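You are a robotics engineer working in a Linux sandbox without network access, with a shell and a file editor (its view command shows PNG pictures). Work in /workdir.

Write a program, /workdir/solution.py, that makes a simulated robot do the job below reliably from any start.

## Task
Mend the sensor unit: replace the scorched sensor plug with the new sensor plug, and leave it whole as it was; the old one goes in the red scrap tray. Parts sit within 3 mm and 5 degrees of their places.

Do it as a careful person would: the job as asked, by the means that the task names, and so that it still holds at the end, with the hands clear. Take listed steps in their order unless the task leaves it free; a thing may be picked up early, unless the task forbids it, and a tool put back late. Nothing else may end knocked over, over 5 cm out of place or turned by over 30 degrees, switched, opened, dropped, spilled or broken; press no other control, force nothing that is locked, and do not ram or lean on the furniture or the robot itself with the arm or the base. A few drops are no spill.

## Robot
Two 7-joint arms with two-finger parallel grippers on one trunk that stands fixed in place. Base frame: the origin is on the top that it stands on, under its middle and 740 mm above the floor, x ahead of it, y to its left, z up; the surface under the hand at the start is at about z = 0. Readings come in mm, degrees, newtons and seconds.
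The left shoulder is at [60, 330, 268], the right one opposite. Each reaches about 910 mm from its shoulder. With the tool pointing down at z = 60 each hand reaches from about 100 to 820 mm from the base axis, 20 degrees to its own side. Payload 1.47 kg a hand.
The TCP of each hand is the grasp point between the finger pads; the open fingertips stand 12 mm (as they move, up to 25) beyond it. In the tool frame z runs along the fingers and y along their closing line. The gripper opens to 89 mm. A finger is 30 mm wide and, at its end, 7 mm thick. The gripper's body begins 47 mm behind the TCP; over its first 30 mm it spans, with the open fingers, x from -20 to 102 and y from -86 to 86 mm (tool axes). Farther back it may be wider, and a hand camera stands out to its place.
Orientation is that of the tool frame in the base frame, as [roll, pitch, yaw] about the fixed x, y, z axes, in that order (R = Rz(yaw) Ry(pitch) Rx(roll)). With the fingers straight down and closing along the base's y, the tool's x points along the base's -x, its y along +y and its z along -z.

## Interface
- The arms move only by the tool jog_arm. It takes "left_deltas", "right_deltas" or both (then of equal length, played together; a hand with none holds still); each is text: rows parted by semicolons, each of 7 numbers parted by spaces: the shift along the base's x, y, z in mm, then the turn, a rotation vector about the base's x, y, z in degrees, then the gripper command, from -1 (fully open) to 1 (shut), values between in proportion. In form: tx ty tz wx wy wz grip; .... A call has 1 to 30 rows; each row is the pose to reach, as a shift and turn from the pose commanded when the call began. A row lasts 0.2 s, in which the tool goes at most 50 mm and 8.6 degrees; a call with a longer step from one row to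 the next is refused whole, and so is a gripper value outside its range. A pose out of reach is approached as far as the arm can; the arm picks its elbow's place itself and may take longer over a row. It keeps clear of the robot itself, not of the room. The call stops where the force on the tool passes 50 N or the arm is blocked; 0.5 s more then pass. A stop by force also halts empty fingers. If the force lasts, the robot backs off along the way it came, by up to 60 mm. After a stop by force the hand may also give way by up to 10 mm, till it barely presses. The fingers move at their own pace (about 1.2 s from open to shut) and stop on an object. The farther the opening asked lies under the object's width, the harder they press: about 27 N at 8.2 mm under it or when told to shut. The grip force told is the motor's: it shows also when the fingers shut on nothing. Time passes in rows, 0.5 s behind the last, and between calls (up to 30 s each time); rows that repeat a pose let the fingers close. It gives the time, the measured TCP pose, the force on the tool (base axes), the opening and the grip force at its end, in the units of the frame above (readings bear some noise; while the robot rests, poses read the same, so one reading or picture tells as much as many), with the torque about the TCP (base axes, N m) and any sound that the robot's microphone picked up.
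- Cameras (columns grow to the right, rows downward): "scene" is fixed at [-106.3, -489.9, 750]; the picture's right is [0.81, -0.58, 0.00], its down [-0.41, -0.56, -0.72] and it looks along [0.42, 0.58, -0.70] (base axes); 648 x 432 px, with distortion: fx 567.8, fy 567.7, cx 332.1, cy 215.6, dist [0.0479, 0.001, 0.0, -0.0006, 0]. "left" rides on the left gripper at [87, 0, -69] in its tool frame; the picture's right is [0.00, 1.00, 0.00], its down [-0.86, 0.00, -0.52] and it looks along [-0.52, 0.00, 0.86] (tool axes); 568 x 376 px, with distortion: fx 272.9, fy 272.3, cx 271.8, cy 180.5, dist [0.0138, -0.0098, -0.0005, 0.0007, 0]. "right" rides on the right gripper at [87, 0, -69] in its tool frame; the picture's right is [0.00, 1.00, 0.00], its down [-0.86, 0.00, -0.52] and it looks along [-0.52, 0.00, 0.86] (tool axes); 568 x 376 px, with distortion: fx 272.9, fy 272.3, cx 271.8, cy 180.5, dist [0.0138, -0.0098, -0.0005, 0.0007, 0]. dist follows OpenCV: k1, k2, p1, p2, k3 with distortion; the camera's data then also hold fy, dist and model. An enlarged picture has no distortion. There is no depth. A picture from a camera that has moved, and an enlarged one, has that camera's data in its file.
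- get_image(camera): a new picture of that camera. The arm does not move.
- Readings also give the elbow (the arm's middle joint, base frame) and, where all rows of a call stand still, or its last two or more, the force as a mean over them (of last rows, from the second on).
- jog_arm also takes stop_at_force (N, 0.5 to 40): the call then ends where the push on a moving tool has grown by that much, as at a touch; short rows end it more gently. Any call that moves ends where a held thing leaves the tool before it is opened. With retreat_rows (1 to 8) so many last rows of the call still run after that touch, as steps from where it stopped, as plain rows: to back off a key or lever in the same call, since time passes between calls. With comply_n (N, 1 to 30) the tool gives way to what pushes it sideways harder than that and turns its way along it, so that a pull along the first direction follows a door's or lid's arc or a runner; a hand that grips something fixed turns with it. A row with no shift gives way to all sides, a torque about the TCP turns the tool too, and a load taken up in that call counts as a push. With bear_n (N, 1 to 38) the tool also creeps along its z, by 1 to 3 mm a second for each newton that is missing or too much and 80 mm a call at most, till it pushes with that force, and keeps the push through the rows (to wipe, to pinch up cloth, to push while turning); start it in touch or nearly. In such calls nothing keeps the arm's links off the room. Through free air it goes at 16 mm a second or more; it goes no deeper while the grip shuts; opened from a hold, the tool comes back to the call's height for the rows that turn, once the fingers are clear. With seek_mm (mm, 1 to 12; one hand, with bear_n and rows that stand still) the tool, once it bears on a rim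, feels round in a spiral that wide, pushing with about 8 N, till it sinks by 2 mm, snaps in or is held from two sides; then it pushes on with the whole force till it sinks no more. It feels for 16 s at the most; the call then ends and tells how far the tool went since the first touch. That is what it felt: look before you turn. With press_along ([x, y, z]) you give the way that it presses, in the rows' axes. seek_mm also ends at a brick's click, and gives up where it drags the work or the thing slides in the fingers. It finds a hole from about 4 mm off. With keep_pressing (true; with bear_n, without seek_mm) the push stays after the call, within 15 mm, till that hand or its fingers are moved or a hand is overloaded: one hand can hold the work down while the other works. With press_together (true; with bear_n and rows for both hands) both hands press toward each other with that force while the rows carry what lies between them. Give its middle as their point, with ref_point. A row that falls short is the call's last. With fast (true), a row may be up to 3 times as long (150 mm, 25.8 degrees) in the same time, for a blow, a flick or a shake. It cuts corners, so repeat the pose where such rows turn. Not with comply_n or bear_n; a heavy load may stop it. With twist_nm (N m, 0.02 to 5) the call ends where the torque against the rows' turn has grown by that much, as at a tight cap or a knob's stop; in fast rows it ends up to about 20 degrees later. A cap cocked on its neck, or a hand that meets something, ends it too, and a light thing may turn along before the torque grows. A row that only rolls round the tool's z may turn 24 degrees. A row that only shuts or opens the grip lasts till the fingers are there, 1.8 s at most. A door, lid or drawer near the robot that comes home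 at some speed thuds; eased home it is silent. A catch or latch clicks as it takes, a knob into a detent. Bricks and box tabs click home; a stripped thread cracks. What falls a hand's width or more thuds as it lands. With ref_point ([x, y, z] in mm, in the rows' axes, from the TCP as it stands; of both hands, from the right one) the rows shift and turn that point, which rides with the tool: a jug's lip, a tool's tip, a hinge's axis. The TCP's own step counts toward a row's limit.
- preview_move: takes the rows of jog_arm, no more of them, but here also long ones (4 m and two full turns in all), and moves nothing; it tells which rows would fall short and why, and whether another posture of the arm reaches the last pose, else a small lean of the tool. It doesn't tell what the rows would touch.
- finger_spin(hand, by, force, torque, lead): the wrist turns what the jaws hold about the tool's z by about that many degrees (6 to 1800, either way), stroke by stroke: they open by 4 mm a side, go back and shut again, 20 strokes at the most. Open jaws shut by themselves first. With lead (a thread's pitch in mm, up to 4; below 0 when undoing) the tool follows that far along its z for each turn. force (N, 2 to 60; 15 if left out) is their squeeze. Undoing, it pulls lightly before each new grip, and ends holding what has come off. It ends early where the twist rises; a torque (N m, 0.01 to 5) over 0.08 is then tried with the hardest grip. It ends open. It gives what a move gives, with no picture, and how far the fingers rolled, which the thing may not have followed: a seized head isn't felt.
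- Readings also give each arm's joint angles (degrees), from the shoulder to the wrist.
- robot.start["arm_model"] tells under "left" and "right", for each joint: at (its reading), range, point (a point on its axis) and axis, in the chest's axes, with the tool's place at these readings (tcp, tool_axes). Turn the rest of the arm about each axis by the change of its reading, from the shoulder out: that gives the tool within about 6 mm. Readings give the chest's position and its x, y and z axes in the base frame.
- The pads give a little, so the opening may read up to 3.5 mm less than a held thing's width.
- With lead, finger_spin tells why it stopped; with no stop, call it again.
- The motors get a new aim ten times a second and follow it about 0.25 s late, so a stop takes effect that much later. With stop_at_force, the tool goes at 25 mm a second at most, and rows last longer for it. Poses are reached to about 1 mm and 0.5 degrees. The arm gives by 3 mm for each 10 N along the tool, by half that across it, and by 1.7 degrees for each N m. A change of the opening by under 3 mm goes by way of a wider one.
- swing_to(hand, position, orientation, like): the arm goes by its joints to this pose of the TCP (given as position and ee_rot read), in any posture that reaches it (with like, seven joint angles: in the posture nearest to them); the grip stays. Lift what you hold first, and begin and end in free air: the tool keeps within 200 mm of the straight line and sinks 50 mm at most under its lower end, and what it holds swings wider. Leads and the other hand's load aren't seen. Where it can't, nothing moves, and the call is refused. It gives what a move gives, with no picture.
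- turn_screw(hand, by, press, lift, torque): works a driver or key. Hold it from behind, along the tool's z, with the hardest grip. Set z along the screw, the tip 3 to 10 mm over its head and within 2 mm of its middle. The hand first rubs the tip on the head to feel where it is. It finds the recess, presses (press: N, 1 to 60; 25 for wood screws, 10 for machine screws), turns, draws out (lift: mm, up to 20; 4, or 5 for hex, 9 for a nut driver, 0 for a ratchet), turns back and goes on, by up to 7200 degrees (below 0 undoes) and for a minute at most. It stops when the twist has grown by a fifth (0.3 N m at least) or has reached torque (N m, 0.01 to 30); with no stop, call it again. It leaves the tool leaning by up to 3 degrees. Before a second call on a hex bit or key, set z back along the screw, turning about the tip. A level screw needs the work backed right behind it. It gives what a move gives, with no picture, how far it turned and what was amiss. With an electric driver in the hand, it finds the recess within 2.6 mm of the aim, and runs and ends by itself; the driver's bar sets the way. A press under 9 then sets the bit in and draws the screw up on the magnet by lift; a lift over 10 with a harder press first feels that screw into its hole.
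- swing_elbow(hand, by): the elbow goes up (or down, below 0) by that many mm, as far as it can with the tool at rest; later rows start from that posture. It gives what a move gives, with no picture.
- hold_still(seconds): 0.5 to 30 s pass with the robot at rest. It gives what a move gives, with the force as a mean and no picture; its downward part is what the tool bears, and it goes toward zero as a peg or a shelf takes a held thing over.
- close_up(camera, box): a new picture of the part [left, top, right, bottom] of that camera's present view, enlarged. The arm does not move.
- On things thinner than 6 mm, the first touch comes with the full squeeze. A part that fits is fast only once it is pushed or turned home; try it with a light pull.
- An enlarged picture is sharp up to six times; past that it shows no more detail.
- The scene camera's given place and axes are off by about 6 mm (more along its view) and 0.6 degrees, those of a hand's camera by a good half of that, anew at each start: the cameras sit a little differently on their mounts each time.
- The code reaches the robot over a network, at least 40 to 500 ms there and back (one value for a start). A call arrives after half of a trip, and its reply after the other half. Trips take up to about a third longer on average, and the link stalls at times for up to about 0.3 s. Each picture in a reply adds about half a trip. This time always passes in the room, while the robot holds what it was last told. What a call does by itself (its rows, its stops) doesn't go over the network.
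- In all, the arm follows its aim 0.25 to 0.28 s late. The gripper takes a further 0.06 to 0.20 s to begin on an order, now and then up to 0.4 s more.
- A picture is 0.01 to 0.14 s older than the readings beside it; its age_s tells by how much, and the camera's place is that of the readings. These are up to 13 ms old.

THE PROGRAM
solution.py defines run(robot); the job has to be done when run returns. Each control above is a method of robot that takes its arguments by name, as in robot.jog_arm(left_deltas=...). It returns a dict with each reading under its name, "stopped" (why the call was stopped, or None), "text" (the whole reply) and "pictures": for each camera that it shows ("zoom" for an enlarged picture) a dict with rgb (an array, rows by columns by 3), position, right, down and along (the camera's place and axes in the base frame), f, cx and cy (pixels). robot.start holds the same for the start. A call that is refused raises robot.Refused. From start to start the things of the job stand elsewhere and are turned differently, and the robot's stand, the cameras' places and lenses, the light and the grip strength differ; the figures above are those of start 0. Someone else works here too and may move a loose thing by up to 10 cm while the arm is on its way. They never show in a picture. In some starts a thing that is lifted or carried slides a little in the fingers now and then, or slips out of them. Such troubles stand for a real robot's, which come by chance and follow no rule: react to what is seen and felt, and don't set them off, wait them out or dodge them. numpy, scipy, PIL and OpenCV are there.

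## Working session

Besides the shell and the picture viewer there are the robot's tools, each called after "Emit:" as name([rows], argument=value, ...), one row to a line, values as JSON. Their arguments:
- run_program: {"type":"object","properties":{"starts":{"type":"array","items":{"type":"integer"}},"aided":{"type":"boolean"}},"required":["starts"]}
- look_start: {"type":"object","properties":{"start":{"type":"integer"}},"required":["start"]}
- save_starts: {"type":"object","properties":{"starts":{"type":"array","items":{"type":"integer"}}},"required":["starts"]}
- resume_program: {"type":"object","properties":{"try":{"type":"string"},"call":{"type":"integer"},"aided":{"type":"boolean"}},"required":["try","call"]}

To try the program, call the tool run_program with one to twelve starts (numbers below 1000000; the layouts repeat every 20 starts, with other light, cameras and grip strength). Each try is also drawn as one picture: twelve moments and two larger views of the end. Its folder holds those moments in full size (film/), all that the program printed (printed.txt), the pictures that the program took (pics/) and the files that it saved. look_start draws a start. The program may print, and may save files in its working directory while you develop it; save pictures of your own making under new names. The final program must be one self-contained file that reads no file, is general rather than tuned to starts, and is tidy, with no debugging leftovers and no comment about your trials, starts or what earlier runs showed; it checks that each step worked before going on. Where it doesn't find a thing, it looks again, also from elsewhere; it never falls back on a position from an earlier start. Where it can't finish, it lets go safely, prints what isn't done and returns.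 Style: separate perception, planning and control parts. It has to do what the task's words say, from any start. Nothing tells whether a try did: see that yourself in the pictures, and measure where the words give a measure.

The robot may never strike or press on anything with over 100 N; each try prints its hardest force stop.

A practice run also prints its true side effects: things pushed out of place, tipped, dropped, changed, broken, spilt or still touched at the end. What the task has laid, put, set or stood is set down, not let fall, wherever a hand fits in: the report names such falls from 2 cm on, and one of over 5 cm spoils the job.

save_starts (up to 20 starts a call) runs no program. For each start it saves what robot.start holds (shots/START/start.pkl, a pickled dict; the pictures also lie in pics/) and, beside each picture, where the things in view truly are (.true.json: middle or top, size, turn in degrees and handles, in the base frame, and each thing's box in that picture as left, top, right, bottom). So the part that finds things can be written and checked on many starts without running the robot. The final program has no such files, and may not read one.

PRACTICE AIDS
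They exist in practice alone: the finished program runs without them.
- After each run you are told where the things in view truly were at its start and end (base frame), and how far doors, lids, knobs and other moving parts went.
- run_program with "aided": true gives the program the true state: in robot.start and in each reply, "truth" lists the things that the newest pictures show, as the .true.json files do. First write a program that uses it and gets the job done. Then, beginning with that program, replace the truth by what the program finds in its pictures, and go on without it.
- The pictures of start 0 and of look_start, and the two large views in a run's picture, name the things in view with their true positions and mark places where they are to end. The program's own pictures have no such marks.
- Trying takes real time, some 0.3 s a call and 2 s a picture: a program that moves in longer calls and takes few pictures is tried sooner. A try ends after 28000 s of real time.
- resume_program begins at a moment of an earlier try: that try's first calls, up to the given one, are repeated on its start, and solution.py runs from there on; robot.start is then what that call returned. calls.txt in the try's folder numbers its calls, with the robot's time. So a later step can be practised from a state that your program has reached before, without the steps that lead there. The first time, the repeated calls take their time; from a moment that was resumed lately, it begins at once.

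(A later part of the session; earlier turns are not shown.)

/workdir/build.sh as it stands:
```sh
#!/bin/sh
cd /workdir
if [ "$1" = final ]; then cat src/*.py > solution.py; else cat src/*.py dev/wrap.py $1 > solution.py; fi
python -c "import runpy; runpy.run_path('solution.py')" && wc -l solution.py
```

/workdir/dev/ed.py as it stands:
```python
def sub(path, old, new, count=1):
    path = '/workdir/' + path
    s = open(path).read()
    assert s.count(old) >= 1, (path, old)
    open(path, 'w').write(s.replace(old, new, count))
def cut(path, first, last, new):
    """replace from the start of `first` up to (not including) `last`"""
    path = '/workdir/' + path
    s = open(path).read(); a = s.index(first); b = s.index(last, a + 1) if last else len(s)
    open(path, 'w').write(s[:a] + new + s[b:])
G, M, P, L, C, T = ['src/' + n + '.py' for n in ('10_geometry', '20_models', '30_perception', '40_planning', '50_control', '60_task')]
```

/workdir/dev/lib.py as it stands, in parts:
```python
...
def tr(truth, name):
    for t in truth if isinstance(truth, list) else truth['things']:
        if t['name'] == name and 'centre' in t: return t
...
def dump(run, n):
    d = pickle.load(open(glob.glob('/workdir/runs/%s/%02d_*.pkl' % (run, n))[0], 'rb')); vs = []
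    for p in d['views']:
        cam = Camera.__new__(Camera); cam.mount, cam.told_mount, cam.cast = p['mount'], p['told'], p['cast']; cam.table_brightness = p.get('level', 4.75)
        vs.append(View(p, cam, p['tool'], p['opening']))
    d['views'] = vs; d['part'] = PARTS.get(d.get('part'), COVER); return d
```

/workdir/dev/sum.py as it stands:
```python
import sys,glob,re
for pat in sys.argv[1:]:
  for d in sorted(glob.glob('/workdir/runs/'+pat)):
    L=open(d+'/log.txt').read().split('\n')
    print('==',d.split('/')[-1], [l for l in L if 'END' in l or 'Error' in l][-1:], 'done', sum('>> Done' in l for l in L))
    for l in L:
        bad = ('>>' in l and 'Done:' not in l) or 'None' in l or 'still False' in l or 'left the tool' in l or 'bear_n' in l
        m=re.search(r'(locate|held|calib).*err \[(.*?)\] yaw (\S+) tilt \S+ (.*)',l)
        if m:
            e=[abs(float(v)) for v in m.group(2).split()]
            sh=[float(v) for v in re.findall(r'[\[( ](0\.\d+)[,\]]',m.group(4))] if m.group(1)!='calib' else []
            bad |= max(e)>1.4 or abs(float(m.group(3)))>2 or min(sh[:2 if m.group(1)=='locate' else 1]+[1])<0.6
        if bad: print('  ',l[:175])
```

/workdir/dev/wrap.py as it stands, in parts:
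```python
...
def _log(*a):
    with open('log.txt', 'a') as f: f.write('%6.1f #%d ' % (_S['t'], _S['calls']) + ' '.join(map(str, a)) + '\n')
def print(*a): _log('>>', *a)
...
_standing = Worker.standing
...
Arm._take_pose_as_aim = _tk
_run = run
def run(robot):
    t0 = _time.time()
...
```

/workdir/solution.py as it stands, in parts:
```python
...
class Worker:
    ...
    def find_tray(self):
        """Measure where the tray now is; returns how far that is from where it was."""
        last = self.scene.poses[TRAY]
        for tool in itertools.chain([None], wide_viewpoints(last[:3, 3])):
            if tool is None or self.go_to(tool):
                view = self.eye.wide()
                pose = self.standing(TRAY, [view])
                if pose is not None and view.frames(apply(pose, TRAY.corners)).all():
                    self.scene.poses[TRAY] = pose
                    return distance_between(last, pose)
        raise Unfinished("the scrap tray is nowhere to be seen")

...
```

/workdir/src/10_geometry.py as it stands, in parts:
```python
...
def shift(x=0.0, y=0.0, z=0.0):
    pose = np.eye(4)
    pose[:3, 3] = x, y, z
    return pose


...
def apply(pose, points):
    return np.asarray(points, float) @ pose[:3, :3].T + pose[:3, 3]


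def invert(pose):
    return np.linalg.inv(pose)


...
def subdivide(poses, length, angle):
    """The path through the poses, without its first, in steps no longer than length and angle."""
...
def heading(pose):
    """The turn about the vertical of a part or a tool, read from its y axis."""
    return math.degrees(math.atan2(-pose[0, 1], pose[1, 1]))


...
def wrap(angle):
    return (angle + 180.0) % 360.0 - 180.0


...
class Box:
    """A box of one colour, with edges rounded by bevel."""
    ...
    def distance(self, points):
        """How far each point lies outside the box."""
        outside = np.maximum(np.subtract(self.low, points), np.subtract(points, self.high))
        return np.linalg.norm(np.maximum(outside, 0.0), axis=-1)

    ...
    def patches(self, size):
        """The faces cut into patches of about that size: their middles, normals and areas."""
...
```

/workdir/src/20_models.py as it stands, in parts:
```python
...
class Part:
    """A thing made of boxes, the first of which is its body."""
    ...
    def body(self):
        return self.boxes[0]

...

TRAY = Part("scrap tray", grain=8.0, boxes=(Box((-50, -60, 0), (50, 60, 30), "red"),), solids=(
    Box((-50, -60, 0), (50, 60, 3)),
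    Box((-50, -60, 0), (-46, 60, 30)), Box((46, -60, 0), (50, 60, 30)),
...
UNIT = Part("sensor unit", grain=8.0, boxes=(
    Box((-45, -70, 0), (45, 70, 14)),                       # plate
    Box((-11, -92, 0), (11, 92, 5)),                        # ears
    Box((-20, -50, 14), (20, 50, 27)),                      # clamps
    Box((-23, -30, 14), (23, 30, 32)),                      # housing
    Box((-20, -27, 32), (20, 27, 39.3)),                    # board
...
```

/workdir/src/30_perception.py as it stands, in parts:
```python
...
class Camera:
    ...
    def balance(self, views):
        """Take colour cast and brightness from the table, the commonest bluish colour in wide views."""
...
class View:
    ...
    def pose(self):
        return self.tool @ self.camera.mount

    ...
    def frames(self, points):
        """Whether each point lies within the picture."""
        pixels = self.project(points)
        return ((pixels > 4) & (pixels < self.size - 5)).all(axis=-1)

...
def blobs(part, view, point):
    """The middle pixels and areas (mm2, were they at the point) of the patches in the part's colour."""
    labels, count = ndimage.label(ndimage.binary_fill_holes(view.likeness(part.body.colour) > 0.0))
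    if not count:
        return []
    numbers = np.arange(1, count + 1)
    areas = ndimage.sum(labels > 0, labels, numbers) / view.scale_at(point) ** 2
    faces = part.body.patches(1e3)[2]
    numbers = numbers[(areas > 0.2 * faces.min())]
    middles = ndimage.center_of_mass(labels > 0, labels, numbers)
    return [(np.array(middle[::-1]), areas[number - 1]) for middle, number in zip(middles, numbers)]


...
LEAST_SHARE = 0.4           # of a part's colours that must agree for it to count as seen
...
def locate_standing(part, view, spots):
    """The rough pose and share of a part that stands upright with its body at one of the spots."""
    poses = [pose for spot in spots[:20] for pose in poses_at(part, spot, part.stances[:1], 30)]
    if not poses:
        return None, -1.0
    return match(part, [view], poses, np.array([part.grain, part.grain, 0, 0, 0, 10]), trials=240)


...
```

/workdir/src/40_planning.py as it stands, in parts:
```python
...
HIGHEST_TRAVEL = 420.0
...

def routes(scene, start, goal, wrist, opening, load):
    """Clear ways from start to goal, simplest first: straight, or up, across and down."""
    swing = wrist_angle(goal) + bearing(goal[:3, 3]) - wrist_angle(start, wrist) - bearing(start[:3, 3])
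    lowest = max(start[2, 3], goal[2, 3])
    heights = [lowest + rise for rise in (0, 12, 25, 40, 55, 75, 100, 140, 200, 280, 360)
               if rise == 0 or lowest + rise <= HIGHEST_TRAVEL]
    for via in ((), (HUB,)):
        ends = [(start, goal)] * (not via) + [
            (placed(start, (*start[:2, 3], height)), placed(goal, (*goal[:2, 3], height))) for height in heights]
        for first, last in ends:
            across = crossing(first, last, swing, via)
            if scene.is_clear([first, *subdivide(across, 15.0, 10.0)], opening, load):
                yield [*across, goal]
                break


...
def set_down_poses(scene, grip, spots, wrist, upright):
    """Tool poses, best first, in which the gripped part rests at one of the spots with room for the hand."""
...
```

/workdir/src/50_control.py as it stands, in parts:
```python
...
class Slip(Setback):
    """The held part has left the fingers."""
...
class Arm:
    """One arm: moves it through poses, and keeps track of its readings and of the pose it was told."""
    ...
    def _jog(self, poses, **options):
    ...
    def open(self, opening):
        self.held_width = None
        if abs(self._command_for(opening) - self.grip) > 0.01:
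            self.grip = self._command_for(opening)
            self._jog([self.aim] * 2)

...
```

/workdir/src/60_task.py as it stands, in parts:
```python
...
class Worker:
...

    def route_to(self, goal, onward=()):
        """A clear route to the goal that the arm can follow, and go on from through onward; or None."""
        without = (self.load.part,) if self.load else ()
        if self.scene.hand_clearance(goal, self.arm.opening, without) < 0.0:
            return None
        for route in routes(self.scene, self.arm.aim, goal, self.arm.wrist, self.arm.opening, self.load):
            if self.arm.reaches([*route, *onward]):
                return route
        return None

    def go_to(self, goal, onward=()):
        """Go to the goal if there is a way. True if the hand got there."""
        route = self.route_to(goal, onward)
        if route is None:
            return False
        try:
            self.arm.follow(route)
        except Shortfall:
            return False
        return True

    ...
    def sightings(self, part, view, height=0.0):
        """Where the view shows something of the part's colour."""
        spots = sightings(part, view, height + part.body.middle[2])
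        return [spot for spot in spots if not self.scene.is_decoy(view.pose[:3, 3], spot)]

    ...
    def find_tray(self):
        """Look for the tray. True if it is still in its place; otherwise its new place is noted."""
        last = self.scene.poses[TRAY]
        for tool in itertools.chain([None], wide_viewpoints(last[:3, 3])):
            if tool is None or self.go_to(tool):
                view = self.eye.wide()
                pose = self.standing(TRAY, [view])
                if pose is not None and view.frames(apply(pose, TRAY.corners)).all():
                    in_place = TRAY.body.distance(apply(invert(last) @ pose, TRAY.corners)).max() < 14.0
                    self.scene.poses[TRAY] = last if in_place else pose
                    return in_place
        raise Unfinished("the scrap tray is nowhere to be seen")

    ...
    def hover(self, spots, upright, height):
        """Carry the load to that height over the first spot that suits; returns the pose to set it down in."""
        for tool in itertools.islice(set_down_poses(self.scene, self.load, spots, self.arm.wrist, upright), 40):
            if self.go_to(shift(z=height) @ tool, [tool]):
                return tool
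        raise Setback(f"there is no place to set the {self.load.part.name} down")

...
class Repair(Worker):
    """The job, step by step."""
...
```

View /workdir/tmp/a.png

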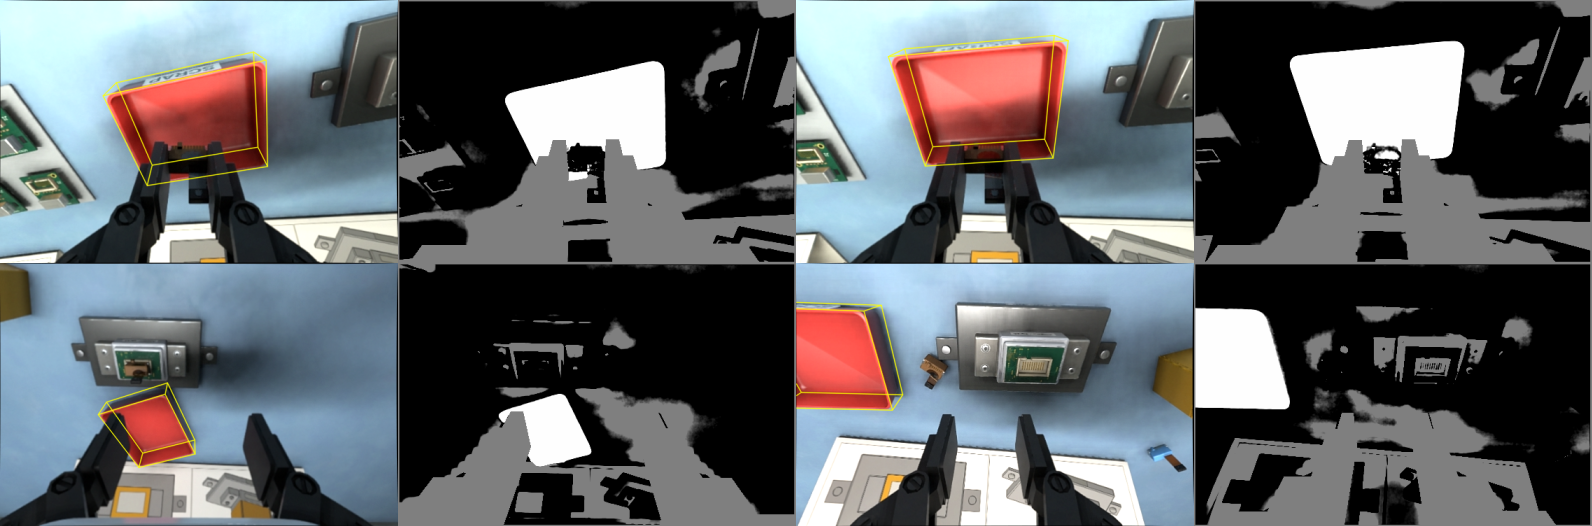

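```bash
cd /workdir && cat > tmp/edit.py <<'EOF'
exec(open('/workdir/dev/ed.py').read())
sub(M, '''TRAY = Part("scrap tray", grain=8.0, boxes=(Box((-50, -60, 0), (50, 60, 30), "red"),), solids=(
''', '''# The tray is known by its opening, since it is red only inside.
TRAY = Part("scrap tray", grain=5.0, boxes=(Box((-50, -60, 29), (50, 60, 30), "red"),), solids=(
''')
sub(P, '''    """The middle pixels and areas (mm2, were they at the point) of the patches in the part's colour."""''',
 '''    """The middle pixel and area (mm2, were it at the point) of each patch in the part's colour, largest first."""''')
sub(P, '''    faces = part.body.patches(1e3)[2]
    numbers = numbers[(areas > 0.2 * faces.min())]
''', '''    smallest_face = part.body.patches(1e3)[2].min()
    numbers = sorted(numbers[areas > 0.2 * smallest_face], key=lambda number: -areas[number - 1])
''')
sub(L, '''def routes(scene, start, goal, wrist, opening, load):
    """Clear ways from start to goal, simplest first: straight, or up, across and down."""''',
'''def routes(scene, start, goal, wrist, opening, load, most_rise):
    """Clear ways from start to goal, simplest first: straight, or up by no more than most_rise, across and down."""''')
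sub(L, '''               if rise == 0 or lowest + rise <= HIGHEST_TRAVEL]''', '''               if rise == 0 or rise <= min(most_rise, HIGHEST_TRAVEL - lowest)]''')
sub(T, '''    def route_to(self, goal, onward=()):''', '''    def route_to(self, goal, onward=(), most_rise=math.inf):''')
sub(T, '''self.arm.wrist, self.arm.opening, self.load):''', '''self.arm.wrist, self.arm.opening, self.load, most_rise):''')
sub(T, '''    def go_to(self, goal, onward=()):''', '''    def go_to(self, goal, onward=(), most_rise=math.inf):''')
sub(T, '''        route = self.route_to(goal, onward)
''', '''        route = self.route_to(goal, onward, most_rise)
''')
sub(T, '''        """Carry the load to that height over the first spot that suits; returns the pose to set it down in."""
        for tool in itertools.islice(set_down_poses(self.scene, self.load, spots, self.arm.wrist, upright), 40):
            if self.go_to(shift(z=height) @ tool, [tool]):
''', '''        """Carry the load, low if that can be, to that height over a spot; returns the pose to set it down in."""
        tools = itertools.islice(set_down_poses(self.scene, self.load, spots, self.arm.wrist, upright), 40)
        for most_rise, tool in itertools.product((75.0, math.inf), tools):
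            if self.go_to(shift(z=height) @ tool, [tool], most_rise):
''')
s=open('/workdir/dev/wrap.py').read()
s=s.replace("_run = run\n", '''_follow = Arm.follow
def _fl(self, poses):
    top = max(p[2, 3] for p in poses)
    if self.held_width and top > 185: _log('HIGH None', round(top), np.round(self.aim[:3, 3]), np.round(poses[-1][:3, 3]), 'hd %.0f -> %.0f' % (heading(self.aim), heading(poses[-1])))
    _follow(self, poses)
Arm.follow = _fl
_run = run
''')
open('/workdir/dev/wrap.py','w').write(s)
EOF
python tmp/edit.py && grep -n "routes(" dev/*.py; cat > dev/t16.py <<'EOF'
exec(open('/workdir/dev/lib.py').read())
from multiprocessing import Pool
def job(f):
    run=f.split('/')[-2]; n=int(f.split('/')[-1].split('_')[0])
    d=dump(run,n)
    if 'standing' in f and d['part'] is not TRAY: return None
    t=d['truth'] and tr(d['truth'],'red scrap tray')
    if not t: return None
    vs=d['views']
    if 'survey' in f: vs[0].camera.balance(vs); [setattr(v,'camera',vs[0].camera) for v in vs]
    t0=time.time()
    res=[(locate_standing(TRAY,v,sightings(TRAY,v,29.5)),v) for v in vs]
    (pose,share),v=max(res,key=lambda r:r[0][1])
    if pose is None or share<LEAST_SHARE: return (f[14:],'none')
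    return (f[14:],np.round(pose[:2,3]-t['centre'][:2],1),round((heading(pose)-t['yaw'])%180-90),round(share,2),bool(v.frames(apply(pose,TRAY.corners)).all()),round(time.time()-t0,1))
fs=sorted(glob.glob('/workdir/runs/0[12]*/*_standing.pkl')+glob.glob('/workdir/runs/0[12]*/*_survey.pkl'))
with Pool(6) as p: R=[r for r in p.map(job,fs) if r]
for kind in ('survey','standing'):
  for whole in (True,False):
    E=np.array([[np.linalg.norm(r[1]),abs(r[2]),r[3],r[5]] for r in R if kind in r[0] and len(r)>2 and r[4]==whole])
    if len(E): print(kind,whole,len(E),'mean',E.mean(0),'max',E.max(0),'min share',E[:,2].min())
print([r[0] for r in R if len(r)==2])
for r in R:
    if len(r)>2 and np.linalg.norm(r[1])>8: print(r)
EOF
OMP_NUM_THREADS=1 python dev/t16.py
```

```text
survey True 32 mean [3.69 0.47 1.   2.91] max [6.86 2.   1.   4.1 ] min share 0.99
standing True 87 mean [2.88 0.18 0.92 1.04] max [3.72 1.   1.   2.8 ] min share 0.84
standing False 6 mean [10.8   1.33  0.68  0.97] max [13.74  3.    0.94  1.  ] min share 0.43
['011_start0/08_standing.pkl', '021_start1/08_standing.pkl', '021_start11/08_standing.pkl', '021_start11/11_standing.pkl', '022_start14/08_standing.pkl', '022_start17/09_standing.pkl', '023_start10/07_standing.pkl', '023_start19/07_standing.pkl', '023_start7/07_standing.pkl']
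('015_start3/08_standing.pkl', array([ 1.5, 11.3]), -1, 0.43, False, 1.0)
('021_start13/08_standing.pkl', array([-2.9,  9.6]), -3, 0.45, False, 1.0)
('021_start6/08_standing.pkl', array([-0.2, 13.4]), -2, 0.82, False, 0.9)
('022_start15/08_standing.pkl', array([ 1.5, 13.1]), -1, 0.64, False, 1.0)
('022_start16/08_standing.pkl', array([ 1.1, 13.7]), 0, 0.94, False, 0.9)
```

```bash
cd /workdir && cat > tmp/edit.py <<'EOF'
exec(open('/workdir/dev/ed.py').read())
sub(T, '''        """Look for the tray. True if it is still in its place; otherwise its new place is noted."""
''', '''        """Measure where the tray now is. True if that is about where it was."""
''')
sub(T, '''                    in_place = TRAY.body.distance(apply(invert(last) @ pose, TRAY.corners)).max() < 14.0
                    self.scene.poses[TRAY] = last if in_place else pose
                    return in_place
''', '''                    self.scene.poses[TRAY] = pose
                    return TRAY.body.distance(apply(invert(last) @ pose, TRAY.corners)).max() < 12.0
''')
EOF
python tmp/edit.py && ./build.sh final && python dev/unused.py && ./build.sh
```

```text
1648 solution.py
def run
[]
1731 solution.py
```

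Emit:
run_program(starts=[110,111,112,113,114,115,116,117,118,119])

```text
start 110: the program ran to its end; ended at 265 s after 176 calls; force stops 0; side effects: none; picture: runs/026_start110/film.png
truly, at the start (base frame, mm): new sensor plug middle [263.0, 210.0, 19.0], turned 144.0 degrees; unit cover middle [255.0, 10.0, 58.0], turned -90.0 degrees; red scrap tray top [265.0, -190.0, 3.0], turned -90.0 degrees; sensor unit leaflet middle [515.0, -42.0, 133.0], turned -96.0 degrees; red scrap tray middle [265.0, -190.0, 15.0], turned -90.0 degrees; sensor board middle [317.0, -373.0, 17.0], turned -91.0 degrees; sensor board middle [317.0, -447.0, 17.0], turned -87.0 degrees; board rest middle [275.0, -410.0, 6.0], turned -90.0 degrees; sensor board middle [233.0, -447.0, 17.0], turned -93.0 degrees
truly, at the end (base frame, mm): unit cover middle [255.0, 10.0, 58.0], turned -90.0 degrees; scorched sensor plug middle [265.0, -198.0, 23.0], turned -100.0 degrees; red scrap tray top [265.0, -190.0, 3.0], turned -90.0 degrees; sensor unit leaflet middle [515.0, -42.0, 133.0], turned -96.0 degrees; red scrap tray middle [265.0, -190.0, 15.0], turned -90.0 degrees; board carrier middle [250.0, -670.0, 31.0], turned -90.0 degrees; clamp bar middle [370.0, -670.0, 17.0], turned -90.0 degrees; sensor board middle [233.0, -447.0, 17.0], turned -93.0 degrees; bar rest middle [370.0, -670.0, 6.0], turned -90.0 degrees; sensor board middle [317.0, -447.0, 17.0], turned -87.0 degrees; board rest middle [275.0, -410.0, 6.0], turned -90.0 degrees; carrier leaflet middle [554.0, -670.0, 133.0], turned -90.0 degrees; sensor board middle [233.0, -373.0, 17.0], turned -88.0 degrees; sensor board middle [317.0, -373.0, 17.0], turned -91.0 degrees

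start 111: the program ran to its end; ended at 269 s after 175 calls; force stops 0; side effects: none; picture: runs/026_start111/film.png
truly, at the start (base frame, mm): new sensor plug middle [221.0, 137.0, 19.0], turned 123.0 degrees; unit cover middle [305.0, 60.0, 58.0], turned -90.0 degrees; red scrap tray top [315.0, -140.0, 3.0], turned -90.0 degrees; sensor unit leaflet middle [569.0, 151.0, 133.0], turned -91.0 degrees; red scrap tray middle [315.0, -140.0, 15.0], turned -90.0 degrees; sensor board middle [367.0, -323.0, 17.0], turned -91.0 degrees; sensor board middle [283.0, -323.0, 17.0], turned -88.0 degrees; board rest middle [325.0, -360.0, 6.0], turned -90.0 degrees; sensor board middle [367.0, -397.0, 17.0], turned -87.0 degrees; sensor board middle [283.0, -397.0, 17.0], turned -93.0 degrees
truly, at the end (base frame, mm): unit cover middle [305.0, 60.0, 58.0], turned -90.0 degrees; scorched sensor plug middle [305.0, -142.0, 23.0], turned -105.0 degrees; red scrap tray top [315.0, -140.0, 3.0], turned -90.0 degrees; sensor unit leaflet middle [569.0, 151.0, 133.0], turned -91.0 degrees; red scrap tray middle [315.0, -140.0, 15.0], turned -90.0 degrees; board carrier middle [300.0, -620.0, 31.0], turned -90.0 degrees; clamp bar middle [420.0, -620.0, 17.0], turned -90.0 degrees; bar rest middle [420.0, -620.0, 6.0], turned -90.0 degrees; sensor board middle [283.0, -397.0, 17.0], turned -93.0 degrees; sensor board middle [367.0, -397.0, 17.0], turned -87.0 degrees

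start 112: the program ran to its end; ended at 398 s after 247 calls; force stops 0; side effects: none; picture: runs/026_start112/film.png
truly, at the start (base frame, mm): new sensor plug middle [178.0, 5.0, 19.0], turned 79.0 degrees; unit cover middle [305.0, 10.0, 58.0], turned -90.0 degrees; red scrap tray top [315.0, -190.0, 3.0], turned -90.0 degrees; red scrap tray middle [315.0, -190.0, 15.0], turned -90.0 degrees; sensor unit leaflet middle [519.0, 90.0, 133.0], turned -83.0 degrees; sensor board middle [367.0, -373.0, 17.0], turned -91.0 degrees; sensor board middle [283.0, -373.0, 17.0], turned -88.0 degrees; board rest middle [325.0, -410.0, 6.0], turned -90.0 degrees; sensor board middle [367.0, -447.0, 17.0], turned -87.0 degrees; sensor board middle [283.0, -447.0, 17.0], turned -93.0 degrees
truly, at the end (base frame, mm): unit cover middle [305.0, 10.0, 58.0], turned -90.0 degrees; scorched sensor plug middle [314.0, -194.0, 23.0], turned -101.0 degrees; red scrap tray top [315.0, -190.0, 3.0], turned -90.0 degrees; sensor unit leaflet middle [519.0, 90.0, 133.0], turned -83.0 degrees; red scrap tray middle [315.0, -190.0, 15.0], turned -90.0 degrees; board carrier middle [300.0, -670.0, 31.0], turned -90.0 degrees; sensor board middle [283.0, -447.0, 17.0], turned -93.0 degrees; clamp bar middle [420.0, -670.0, 17.0], turned -90.0 degrees; sensor board middle [367.0, -447.0, 17.0], turned -87.0 degrees; bar rest middle [420.0, -670.0, 6.0], turned -90.0 degrees; board rest middle [325.0, -410.0, 6.0], turned -90.0 degrees; sensor board middle [283.0, -373.0, 17.0], turned -88.0 degrees; sensor board middle [367.0, -373.0, 17.0], turned -91.0 degrees

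start 113: the program ran to its end; ended at 336 s after 202 calls; force stops 0; side effects: none; picture: runs/026_start113/film.png
truly, at the start (base frame, mm): new sensor plug middle [104.0, 83.0, 19.0], turned 147.0 degrees; unit cover middle [205.0, 10.0, 58.0], turned -90.0 degrees; red scrap tray top [215.0, -190.0, 3.0], turned -90.0 degrees; sensor unit leaflet middle [440.0, 88.0, 133.0], turned -90.0 degrees; red scrap tray middle [215.0, -190.0, 15.0], turned -90.0 degrees; sensor board middle [267.0, -373.0, 17.0], turned -91.0 degrees; sensor board middle [267.0, -447.0, 17.0], turned -87.0 degrees; sensor board middle [183.0, -373.0, 17.0], turned -88.0 degrees; board rest middle [225.0, -410.0, 6.0], turned -90.0 degrees; sensor board middle [183.0, -447.0, 17.0], turned -93.0 degrees
truly, at the end (base frame, mm): unit cover middle [205.0, 10.0, 58.0], turned -90.0 degrees; scorched sensor plug middle [216.0, -190.0, 23.0], turned -96.0 degrees; red scrap tray top [215.0, -190.0, 3.0], turned -90.0 degrees; sensor unit leaflet middle [440.0, 88.0, 133.0], turned -90.0 degrees; red scrap tray middle [215.0, -190.0, 15.0], turned -90.0 degrees; board carrier middle [200.0, -670.0, 31.0], turned -90.0 degrees; clamp bar middle [320.0, -670.0, 17.0], turned -90.0 degrees; bar rest middle [320.0, -670.0, 6.0], turned -90.0 degrees; carrier leaflet middle [504.0, -670.0, 133.0], turned -90.0 degrees; sensor board middle [267.0, -447.0, 17.0], turned -87.0 degrees; sensor board middle [183.0, -447.0, 17.0], turned -93.0 degrees; board rest middle [225.0, -410.0, 6.0], turned -90.0 degrees; sensor board middle [267.0, -373.0, 17.0], turned -91.0 degrees; sensor board middle [183.0, -373.0, 17.0], turned -88.0 degrees

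start 114: the program ran to its end; ended at 269 s after 177 calls; force stops 0; side effects: none; picture: runs/026_start114/film.png
truly, at the start (base frame, mm): new sensor plug middle [242.0, 161.0, 19.0], turned -52.0 degrees; unit cover middle [255.0, 10.0, 58.0], turned -90.0 degrees; red scrap tray top [265.0, -190.0, 3.0], turned -90.0 degrees; red scrap tray middle [265.0, -190.0, 15.0], turned -90.0 degrees; sensor unit leaflet middle [534.0, 22.0, 133.0], turned -95.0 degrees; sensor board middle [317.0, -373.0, 17.0], turned -91.0 degrees; sensor board middle [317.0, -447.0, 17.0], turned -87.0 degrees; board rest middle [275.0, -410.0, 6.0], turned -90.0 degrees
truly, at the end (base frame, mm): unit cover middle [255.0, 10.0, 58.0], turned -90.0 degrees; scorched sensor plug middle [262.0, -196.0, 23.0], turned -100.0 degrees; red scrap tray top [265.0, -190.0, 3.0], turned -90.0 degrees; sensor unit leaflet middle [534.0, 22.0, 133.0], turned -95.0 degrees; red scrap tray middle [265.0, -190.0, 15.0], turned -90.0 degrees; board carrier middle [250.0, -670.0, 31.0], turned -90.0 degrees; clamp bar middle [370.0, -670.0, 17.0], turned -90.0 degrees; sensor board middle [233.0, -447.0, 17.0], turned -93.0 degrees; bar rest middle [370.0, -670.0, 6.0], turned -90.0 degrees; sensor board middle [317.0, -447.0, 17.0], turned -87.0 degrees; board rest middle [275.0, -410.0, 6.0], turned -90.0 degrees; carrier leaflet middle [554.0, -670.0, 133.0], turned -90.0 degrees; sensor board middle [233.0, -373.0, 17.0], turned -88.0 degrees; sensor board middle [317.0, -373.0, 17.0], turned -91.0 degrees

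start 115: the program ran to its end; ended at 248 s after 175 calls; force stops 0; side effects: none; picture: runs/026_start115/film.png
truly, at the start (base frame, mm): new sensor plug middle [276.0, 188.0, 19.0], turned -142.0 degrees; unit cover middle [305.0, 10.0, 58.0], turned -90.0 degrees; red scrap tray top [315.0, -190.0, 3.0], turned -90.0 degrees; sensor unit leaflet middle [538.0, -73.0, 133.0], turned -82.0 degrees; red scrap tray middle [315.0, -190.0, 15.0], turned -90.0 degrees; sensor board middle [367.0, -373.0, 17.0], turned -91.0 degrees; sensor board middle [283.0, -373.0, 17.0], turned -88.0 degrees; board rest middle [325.0, -410.0, 6.0], turned -90.0 degrees
truly, at the end (base frame, mm): unit cover middle [305.0, 10.0, 58.0], turned -90.0 degrees; scorched sensor plug middle [311.0, -185.0, 23.0], turned -103.0 degrees; red scrap tray top [315.0, -190.0, 3.0], turned -90.0 degrees; sensor unit leaflet middle [538.0, -73.0, 133.0], turned -82.0 degrees; red scrap tray middle [315.0, -190.0, 15.0], turned -90.0 degrees; board carrier middle [300.0, -670.0, 31.0], turned -90.0 degrees; sensor board middle [283.0, -447.0, 17.0], turned -93.0 degrees; clamp bar middle [420.0, -670.0, 17.0], turned -90.0 degrees; sensor board middle [367.0, -447.0, 17.0], turned -87.0 degrees; bar rest middle [420.0, -670.0, 6.0], turned -90.0 degrees; board rest middle [325.0, -410.0, 6.0], turned -90.0 degrees; sensor board middle [283.0, -373.0, 17.0], turned -88.0 degrees; sensor board middle [367.0, -373.0, 17.0], turned -91.0 degrees

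start 116: the program ran to its end; ended at 380 s after 208 calls; force stops 0; side effects: none; picture: runs/026_start116/film.png
truly, at the start (base frame, mm): unit cover middle [205.0, -40.0, 58.0], turned -90.0 degrees; red scrap tray top [215.0, -240.0, 3.0], turned -90.0 degrees; sensor unit leaflet middle [420.0, -115.0, 133.0], turned -82.0 degrees; red scrap tray middle [215.0, -240.0, 15.0], turned -90.0 degrees; sensor board middle [267.0, -423.0, 17.0], turned -91.0 degrees; sensor board middle [183.0, -423.0, 17.0], turned -88.0 degrees; sensor board middle [267.0, -497.0, 17.0], turned -87.0 degrees; board rest middle [225.0, -460.0, 6.0], turned -90.0 degrees
truly, at the end (base frame, mm): unit cover middle [205.0, -40.0, 58.0], turned -90.0 degrees; scorched sensor plug middle [214.0, -243.0, 23.0], turned -96.0 degrees; red scrap tray top [215.0, -240.0, 3.0], turned -90.0 degrees; sensor unit leaflet middle [420.0, -115.0, 133.0], turned -82.0 degrees; red scrap tray middle [215.0, -240.0, 15.0], turned -90.0 degrees; sensor board middle [267.0, -497.0, 17.0], turned -87.0 degrees; sensor board middle [183.0, -497.0, 17.0], turned -93.0 degrees; board carrier middle [200.0, -720.0, 31.0], turned -90.0 degrees; clamp bar middle [320.0, -720.0, 17.0], turned -90.0 degrees; bar rest middle [320.0, -720.0, 6.0], turned -90.0 degrees; board rest middle [225.0, -460.0, 6.0], turned -90.0 degrees; carrier leaflet middle [504.0, -720.0, 133.0], turned -90.0 degrees; sensor board middle [267.0, -423.0, 17.0], turned -91.0 degrees; sensor board middle [183.0, -423.0, 17.0], turned -88.0 degrees

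start 117: the program ran to its end; ended at 298 s after 198 calls; force stops 0; side effects: none; picture: runs/026_start117/film.png
truly, at the start (base frame, mm): new sensor plug middle [132.0, 18.0, 19.0], turned -93.0 degrees; unit cover middle [255.0, 60.0, 58.0], turned -90.0 degrees; red scrap tray top [265.0, -140.0, 3.0], turned -90.0 degrees; sensor unit leaflet middle [468.0, 156.0, 133.0], turned -92.0 degrees; red scrap tray middle [265.0, -140.0, 15.0], turned -90.0 degrees; sensor board middle [317.0, -323.0, 17.0], turned -91.0 degrees; board rest middle [275.0, -360.0, 6.0], turned -90.0 degrees; sensor board middle [317.0, -397.0, 17.0], turned -87.0 degrees
truly, at the end (base frame, mm): unit cover middle [255.0, 60.0, 58.0], turned -90.0 degrees; scorched sensor plug middle [264.0, -138.0, 23.0], turned -103.0 degrees; red scrap tray top [265.0, -140.0, 3.0], turned -90.0 degrees; sensor unit leaflet middle [468.0, 156.0, 133.0], turned -92.0 degrees; red scrap tray middle [265.0, -140.0, 15.0], turned -90.0 degrees; board carrier middle [250.0, -620.0, 31.0], turned -90.0 degrees; clamp bar middle [370.0, -620.0, 17.0], turned -90.0 degrees; bar rest middle [370.0, -620.0, 6.0], turned -90.0 degrees; sensor board middle [233.0, -397.0, 17.0], turned -93.0 degrees; carrier leaflet middle [554.0, -620.0, 133.0], turned -90.0 degrees; sensor board middle [317.0, -397.0, 17.0], turned -87.0 degrees; board rest middle [275.0, -360.0, 6.0], turned -90.0 degrees

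start 118: the program ran to its end; ended at 253 s after 179 calls; force stops 0; side effects: none; picture: runs/026_start118/film.png
truly, at the start (base frame, mm): new sensor plug middle [409.0, -73.0, 19.0], turned 128.0 degrees; unit cover middle [305.0, -40.0, 58.0], turned -90.0 degrees; red scrap tray top [315.0, -240.0, 3.0], turned -90.0 degrees; sensor unit leaflet middle [580.0, -13.0, 133.0], turned -101.0 degrees; sensor board middle [367.0, -423.0, 17.0], turned -91.0 degrees; sensor board middle [283.0, -423.0, 17.0], turned -88.0 degrees; red scrap tray middle [315.0, -240.0, 15.0], turned -90.0 degrees; sensor board middle [367.0, -497.0, 17.0], turned -87.0 degrees; board rest middle [325.0, -460.0, 6.0], turned -90.0 degrees; sensor board middle [283.0, -497.0, 17.0], turned -93.0 degrees
truly, at the end (base frame, mm): new sensor plug middle [304.0, -40.0, 59.0], turned -90.0 degrees; unit cover middle [305.0, -40.0, 58.0], turned -90.0 degrees; scorched sensor plug middle [314.0, -239.0, 23.0], turned -96.0 degrees; red scrap tray top [315.0, -240.0, 3.0], turned -90.0 degrees; sensor unit leaflet middle [580.0, -13.0, 133.0], turned -101.0 degrees; red scrap tray middle [315.0, -240.0, 15.0], turned -90.0 degrees; sensor board middle [283.0, -497.0, 17.0], turned -93.0 degrees; board carrier middle [300.0, -720.0, 31.0], turned -90.0 degrees; sensor board middle [367.0, -497.0, 17.0], turned -87.0 degrees; sensor board middle [283.0, -423.0, 17.0], turned -88.0 degrees; board rest middle [325.0, -460.0, 6.0], turned -90.0 degrees; clamp bar middle [420.0, -720.0, 17.0], turned -90.0 degrees; sensor board middle [367.0, -423.0, 17.0], turned -91.0 degrees; bar rest middle [420.0, -720.0, 6.0], turned -90.0 degrees

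start 119: the program ran to its end; ended at 264 s after 177 calls; force stops 0; side effects: none; picture: runs/026_start119/film.png
truly, at the start (base frame, mm): new sensor plug middle [293.0, 200.0, 19.0], turned 152.0 degrees; unit cover middle [305.0, -40.0, 58.0], turned -90.0 degrees; red scrap tray top [315.0, -240.0, 3.0], turned -90.0 degrees; sensor unit leaflet middle [569.0, -103.0, 133.0], turned -88.0 degrees; red scrap tray middle [315.0, -240.0, 15.0], turned -90.0 degrees; sensor board middle [367.0, -423.0, 17.0], turned -91.0 degrees; sensor board middle [283.0, -423.0, 17.0], turned -88.0 degrees; board rest middle [325.0, -460.0, 6.0], turned -90.0 degrees; sensor board middle [367.0, -497.0, 17.0], turned -87.0 degrees; sensor board middle [283.0, -497.0, 17.0], turned -93.0 degrees
truly, at the end (base frame, mm): unit cover middle [305.0, -40.0, 58.0], turned -90.0 degrees; scorched sensor plug middle [306.0, -244.0, 23.0], turned -98.0 degrees; red scrap tray top [315.0, -240.0, 3.0], turned -90.0 degrees; sensor unit leaflet middle [569.0, -103.0, 133.0], turned -88.0 degrees; red scrap tray middle [315.0, -240.0, 15.0], turned -90.0 degrees; sensor board middle [283.0, -497.0, 17.0], turned -93.0 degrees; board carrier middle [300.0, -720.0, 31.0], turned -90.0 degrees; sensor board middle [367.0, -497.0, 17.0], turned -87.0 degrees; sensor board middle [283.0, -423.0, 17.0], turned -88.0 degrees; board rest middle [325.0, -460.0, 6.0], turned -90.0 degrees; clamp bar middle [420.0, -720.0, 17.0], turned -90.0 degrees; sensor board middle [367.0, -423.0, 17.0], turned -91.0 degrees; bar rest middle [420.0, -720.0, 6.0], turned -90.0 degrees
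```

```bash
cd /workdir && python dev/sum.py '026_*'
```

```text
== 026_start110 [' 264.9 #176 END real 331s previews 31 j3 -20.3 42.1 j7 -161.1 57.9'] done 4
== 026_start111 [' 268.6 #175 END real 340s previews 31 j3 -19.8 39.3 j7 -161.1 45.3'] done 4
== 026_start112 [' 397.9 #247 END real 492s previews 44 j3 -112.6 31.4 j7 -153.9 61.0'] done 4
    257.9 #159    jog_arm {} [279.4, 109.4, 143.9] w 0.0 F [0.5, 0.1, -0.5] ['stopped in row 11 (left hand): the held thing left the tool; the commanded pose is now the']
    257.9 #159 >> Trying again: the part slipped in the fingers.
    335.1 #207    SWING None [104.9, -77.9, -53.0, 124.4, -6.3, 73.6, -54.3] -> [61.9, -22.5, -16.8, 100.9, -6.6, 100.8, -134.8] [42.0, 395.4, 559.4] [329.9, 119.6, 450.3] None
    336.3 #208 SHORT None [-0.1 -0.1  0.3] [ 34.5 -55.8 -56.5] False
    378.7 #233    jog_arm {'bear_n': 15.0, 'seek_mm': 3.0} [305.5, 10.0, 84.6] w 60.3 F [-0.7, -1.1, 1.2] ['the left tool went since the first touch: [-0.7, 0.6, -0.8]', 'heard: 
== 026_start113 [' 335.6 #202 END real 391s previews 36 j3 -33.9 55.5 j7 -153.4 112.3'] done 4
    261.2 #154 still False -0.59 16
    261.2 #154 >> Trying again: the cover is no longer where it was.
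== 026_start114 [' 269.1 #177 END real 321s previews 31 j3 -30.2 9.9 j7 -156.1 47.6'] done 4
== 026_start115 [' 248.2 #175 END real 341s previews 31 j3 -52.3 15.2 j7 -157.4 62.7'] done 4
== 026_start116 [' 380.1 #208 END real 442s previews 36 j3 -100.5 11.1 j7 -160.5 96.6'] done 4
    294.3 #161    SWING None [117.8, -40.5, -44.5, 98.4, -28.9, 110.6, -110.1] -> [51.7, -21.7, -9.8, 101.1, -3.7, 100.2, -137.8] [27.3, 383.6, 559.3] [330.2, 119.4, 449.7] None
    297.1 #163 SHORT None [ 0.  -0.4 -0.1] [-0.2 -0.3  0.2] False
== 026_start117 [' 297.8 #198 END real 398s previews 35 j3 -20.3 40.7 j7 -161.6 81.5'] done 4
== 026_start118 [' 253.2 #179 END real 319s previews 31 j3 -8.2 29.8 j7 -166.4 67.5'] done 4
== 026_start119 [' 264.3 #177 END real 337s previews 31 j3 -19.9 51.8 j7 -162.2 79.7'] done 4
```

```bash
cd /workdir && cat > dev/e12.py <<'EOF'

# ---- experiment: drop the load at random points of a carry
_rng = {}
_follow2 = Arm.follow
def _drop(self, poses):
    if 'r' not in _rng:
        _rng['r'] = np.random.default_rng(int(abs(self.robot.start['left_position'][0] * 1000 + self.robot.start['pictures']['left']['rgb'].sum())) % 100000); _rng['n'] = 0
    r = _rng['r']
    if self.held_width and np.linalg.norm((poses[-1] - self.aim)[:2, 3]) > 40 and _rng['n'] < 3 and r.random() < 0.55:
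        _rng['n'] += 1
        steps = subdivide([self.aim, *poses], 8.0, 4.0)
        near = [i for i, p in enumerate(steps) if 15 < np.linalg.norm((p - _rng['unit'])[:2, 3]) < 110]
        k = r.choice(near) if near and r.random() < 0.7 else r.integers(1, len(steps))
        _follow2(self, steps[:k + 1])
        w = self.held_width
        self.open(w + 8); self.grip = 1.0; self._jog([self.aim] * 2)
        _log('DROP None', w, np.round(self.pose[:3, 3]), 'rel unit', np.round((self.pose - _rng['unit'])[:2, 3]), 'opening', self.opening)
        raise Slip('dropped')
    _follow2(self, poses)
Arm.follow = _drop
_mu = Repair.measure_unit
def _mu2(self):
    _mu(self); _rng['unit'] = self.scene.poses[UNIT]
Repair.measure_unit = _mu2
EOF
./build.sh dev/e12.py
```

```text
1755 solution.py
```

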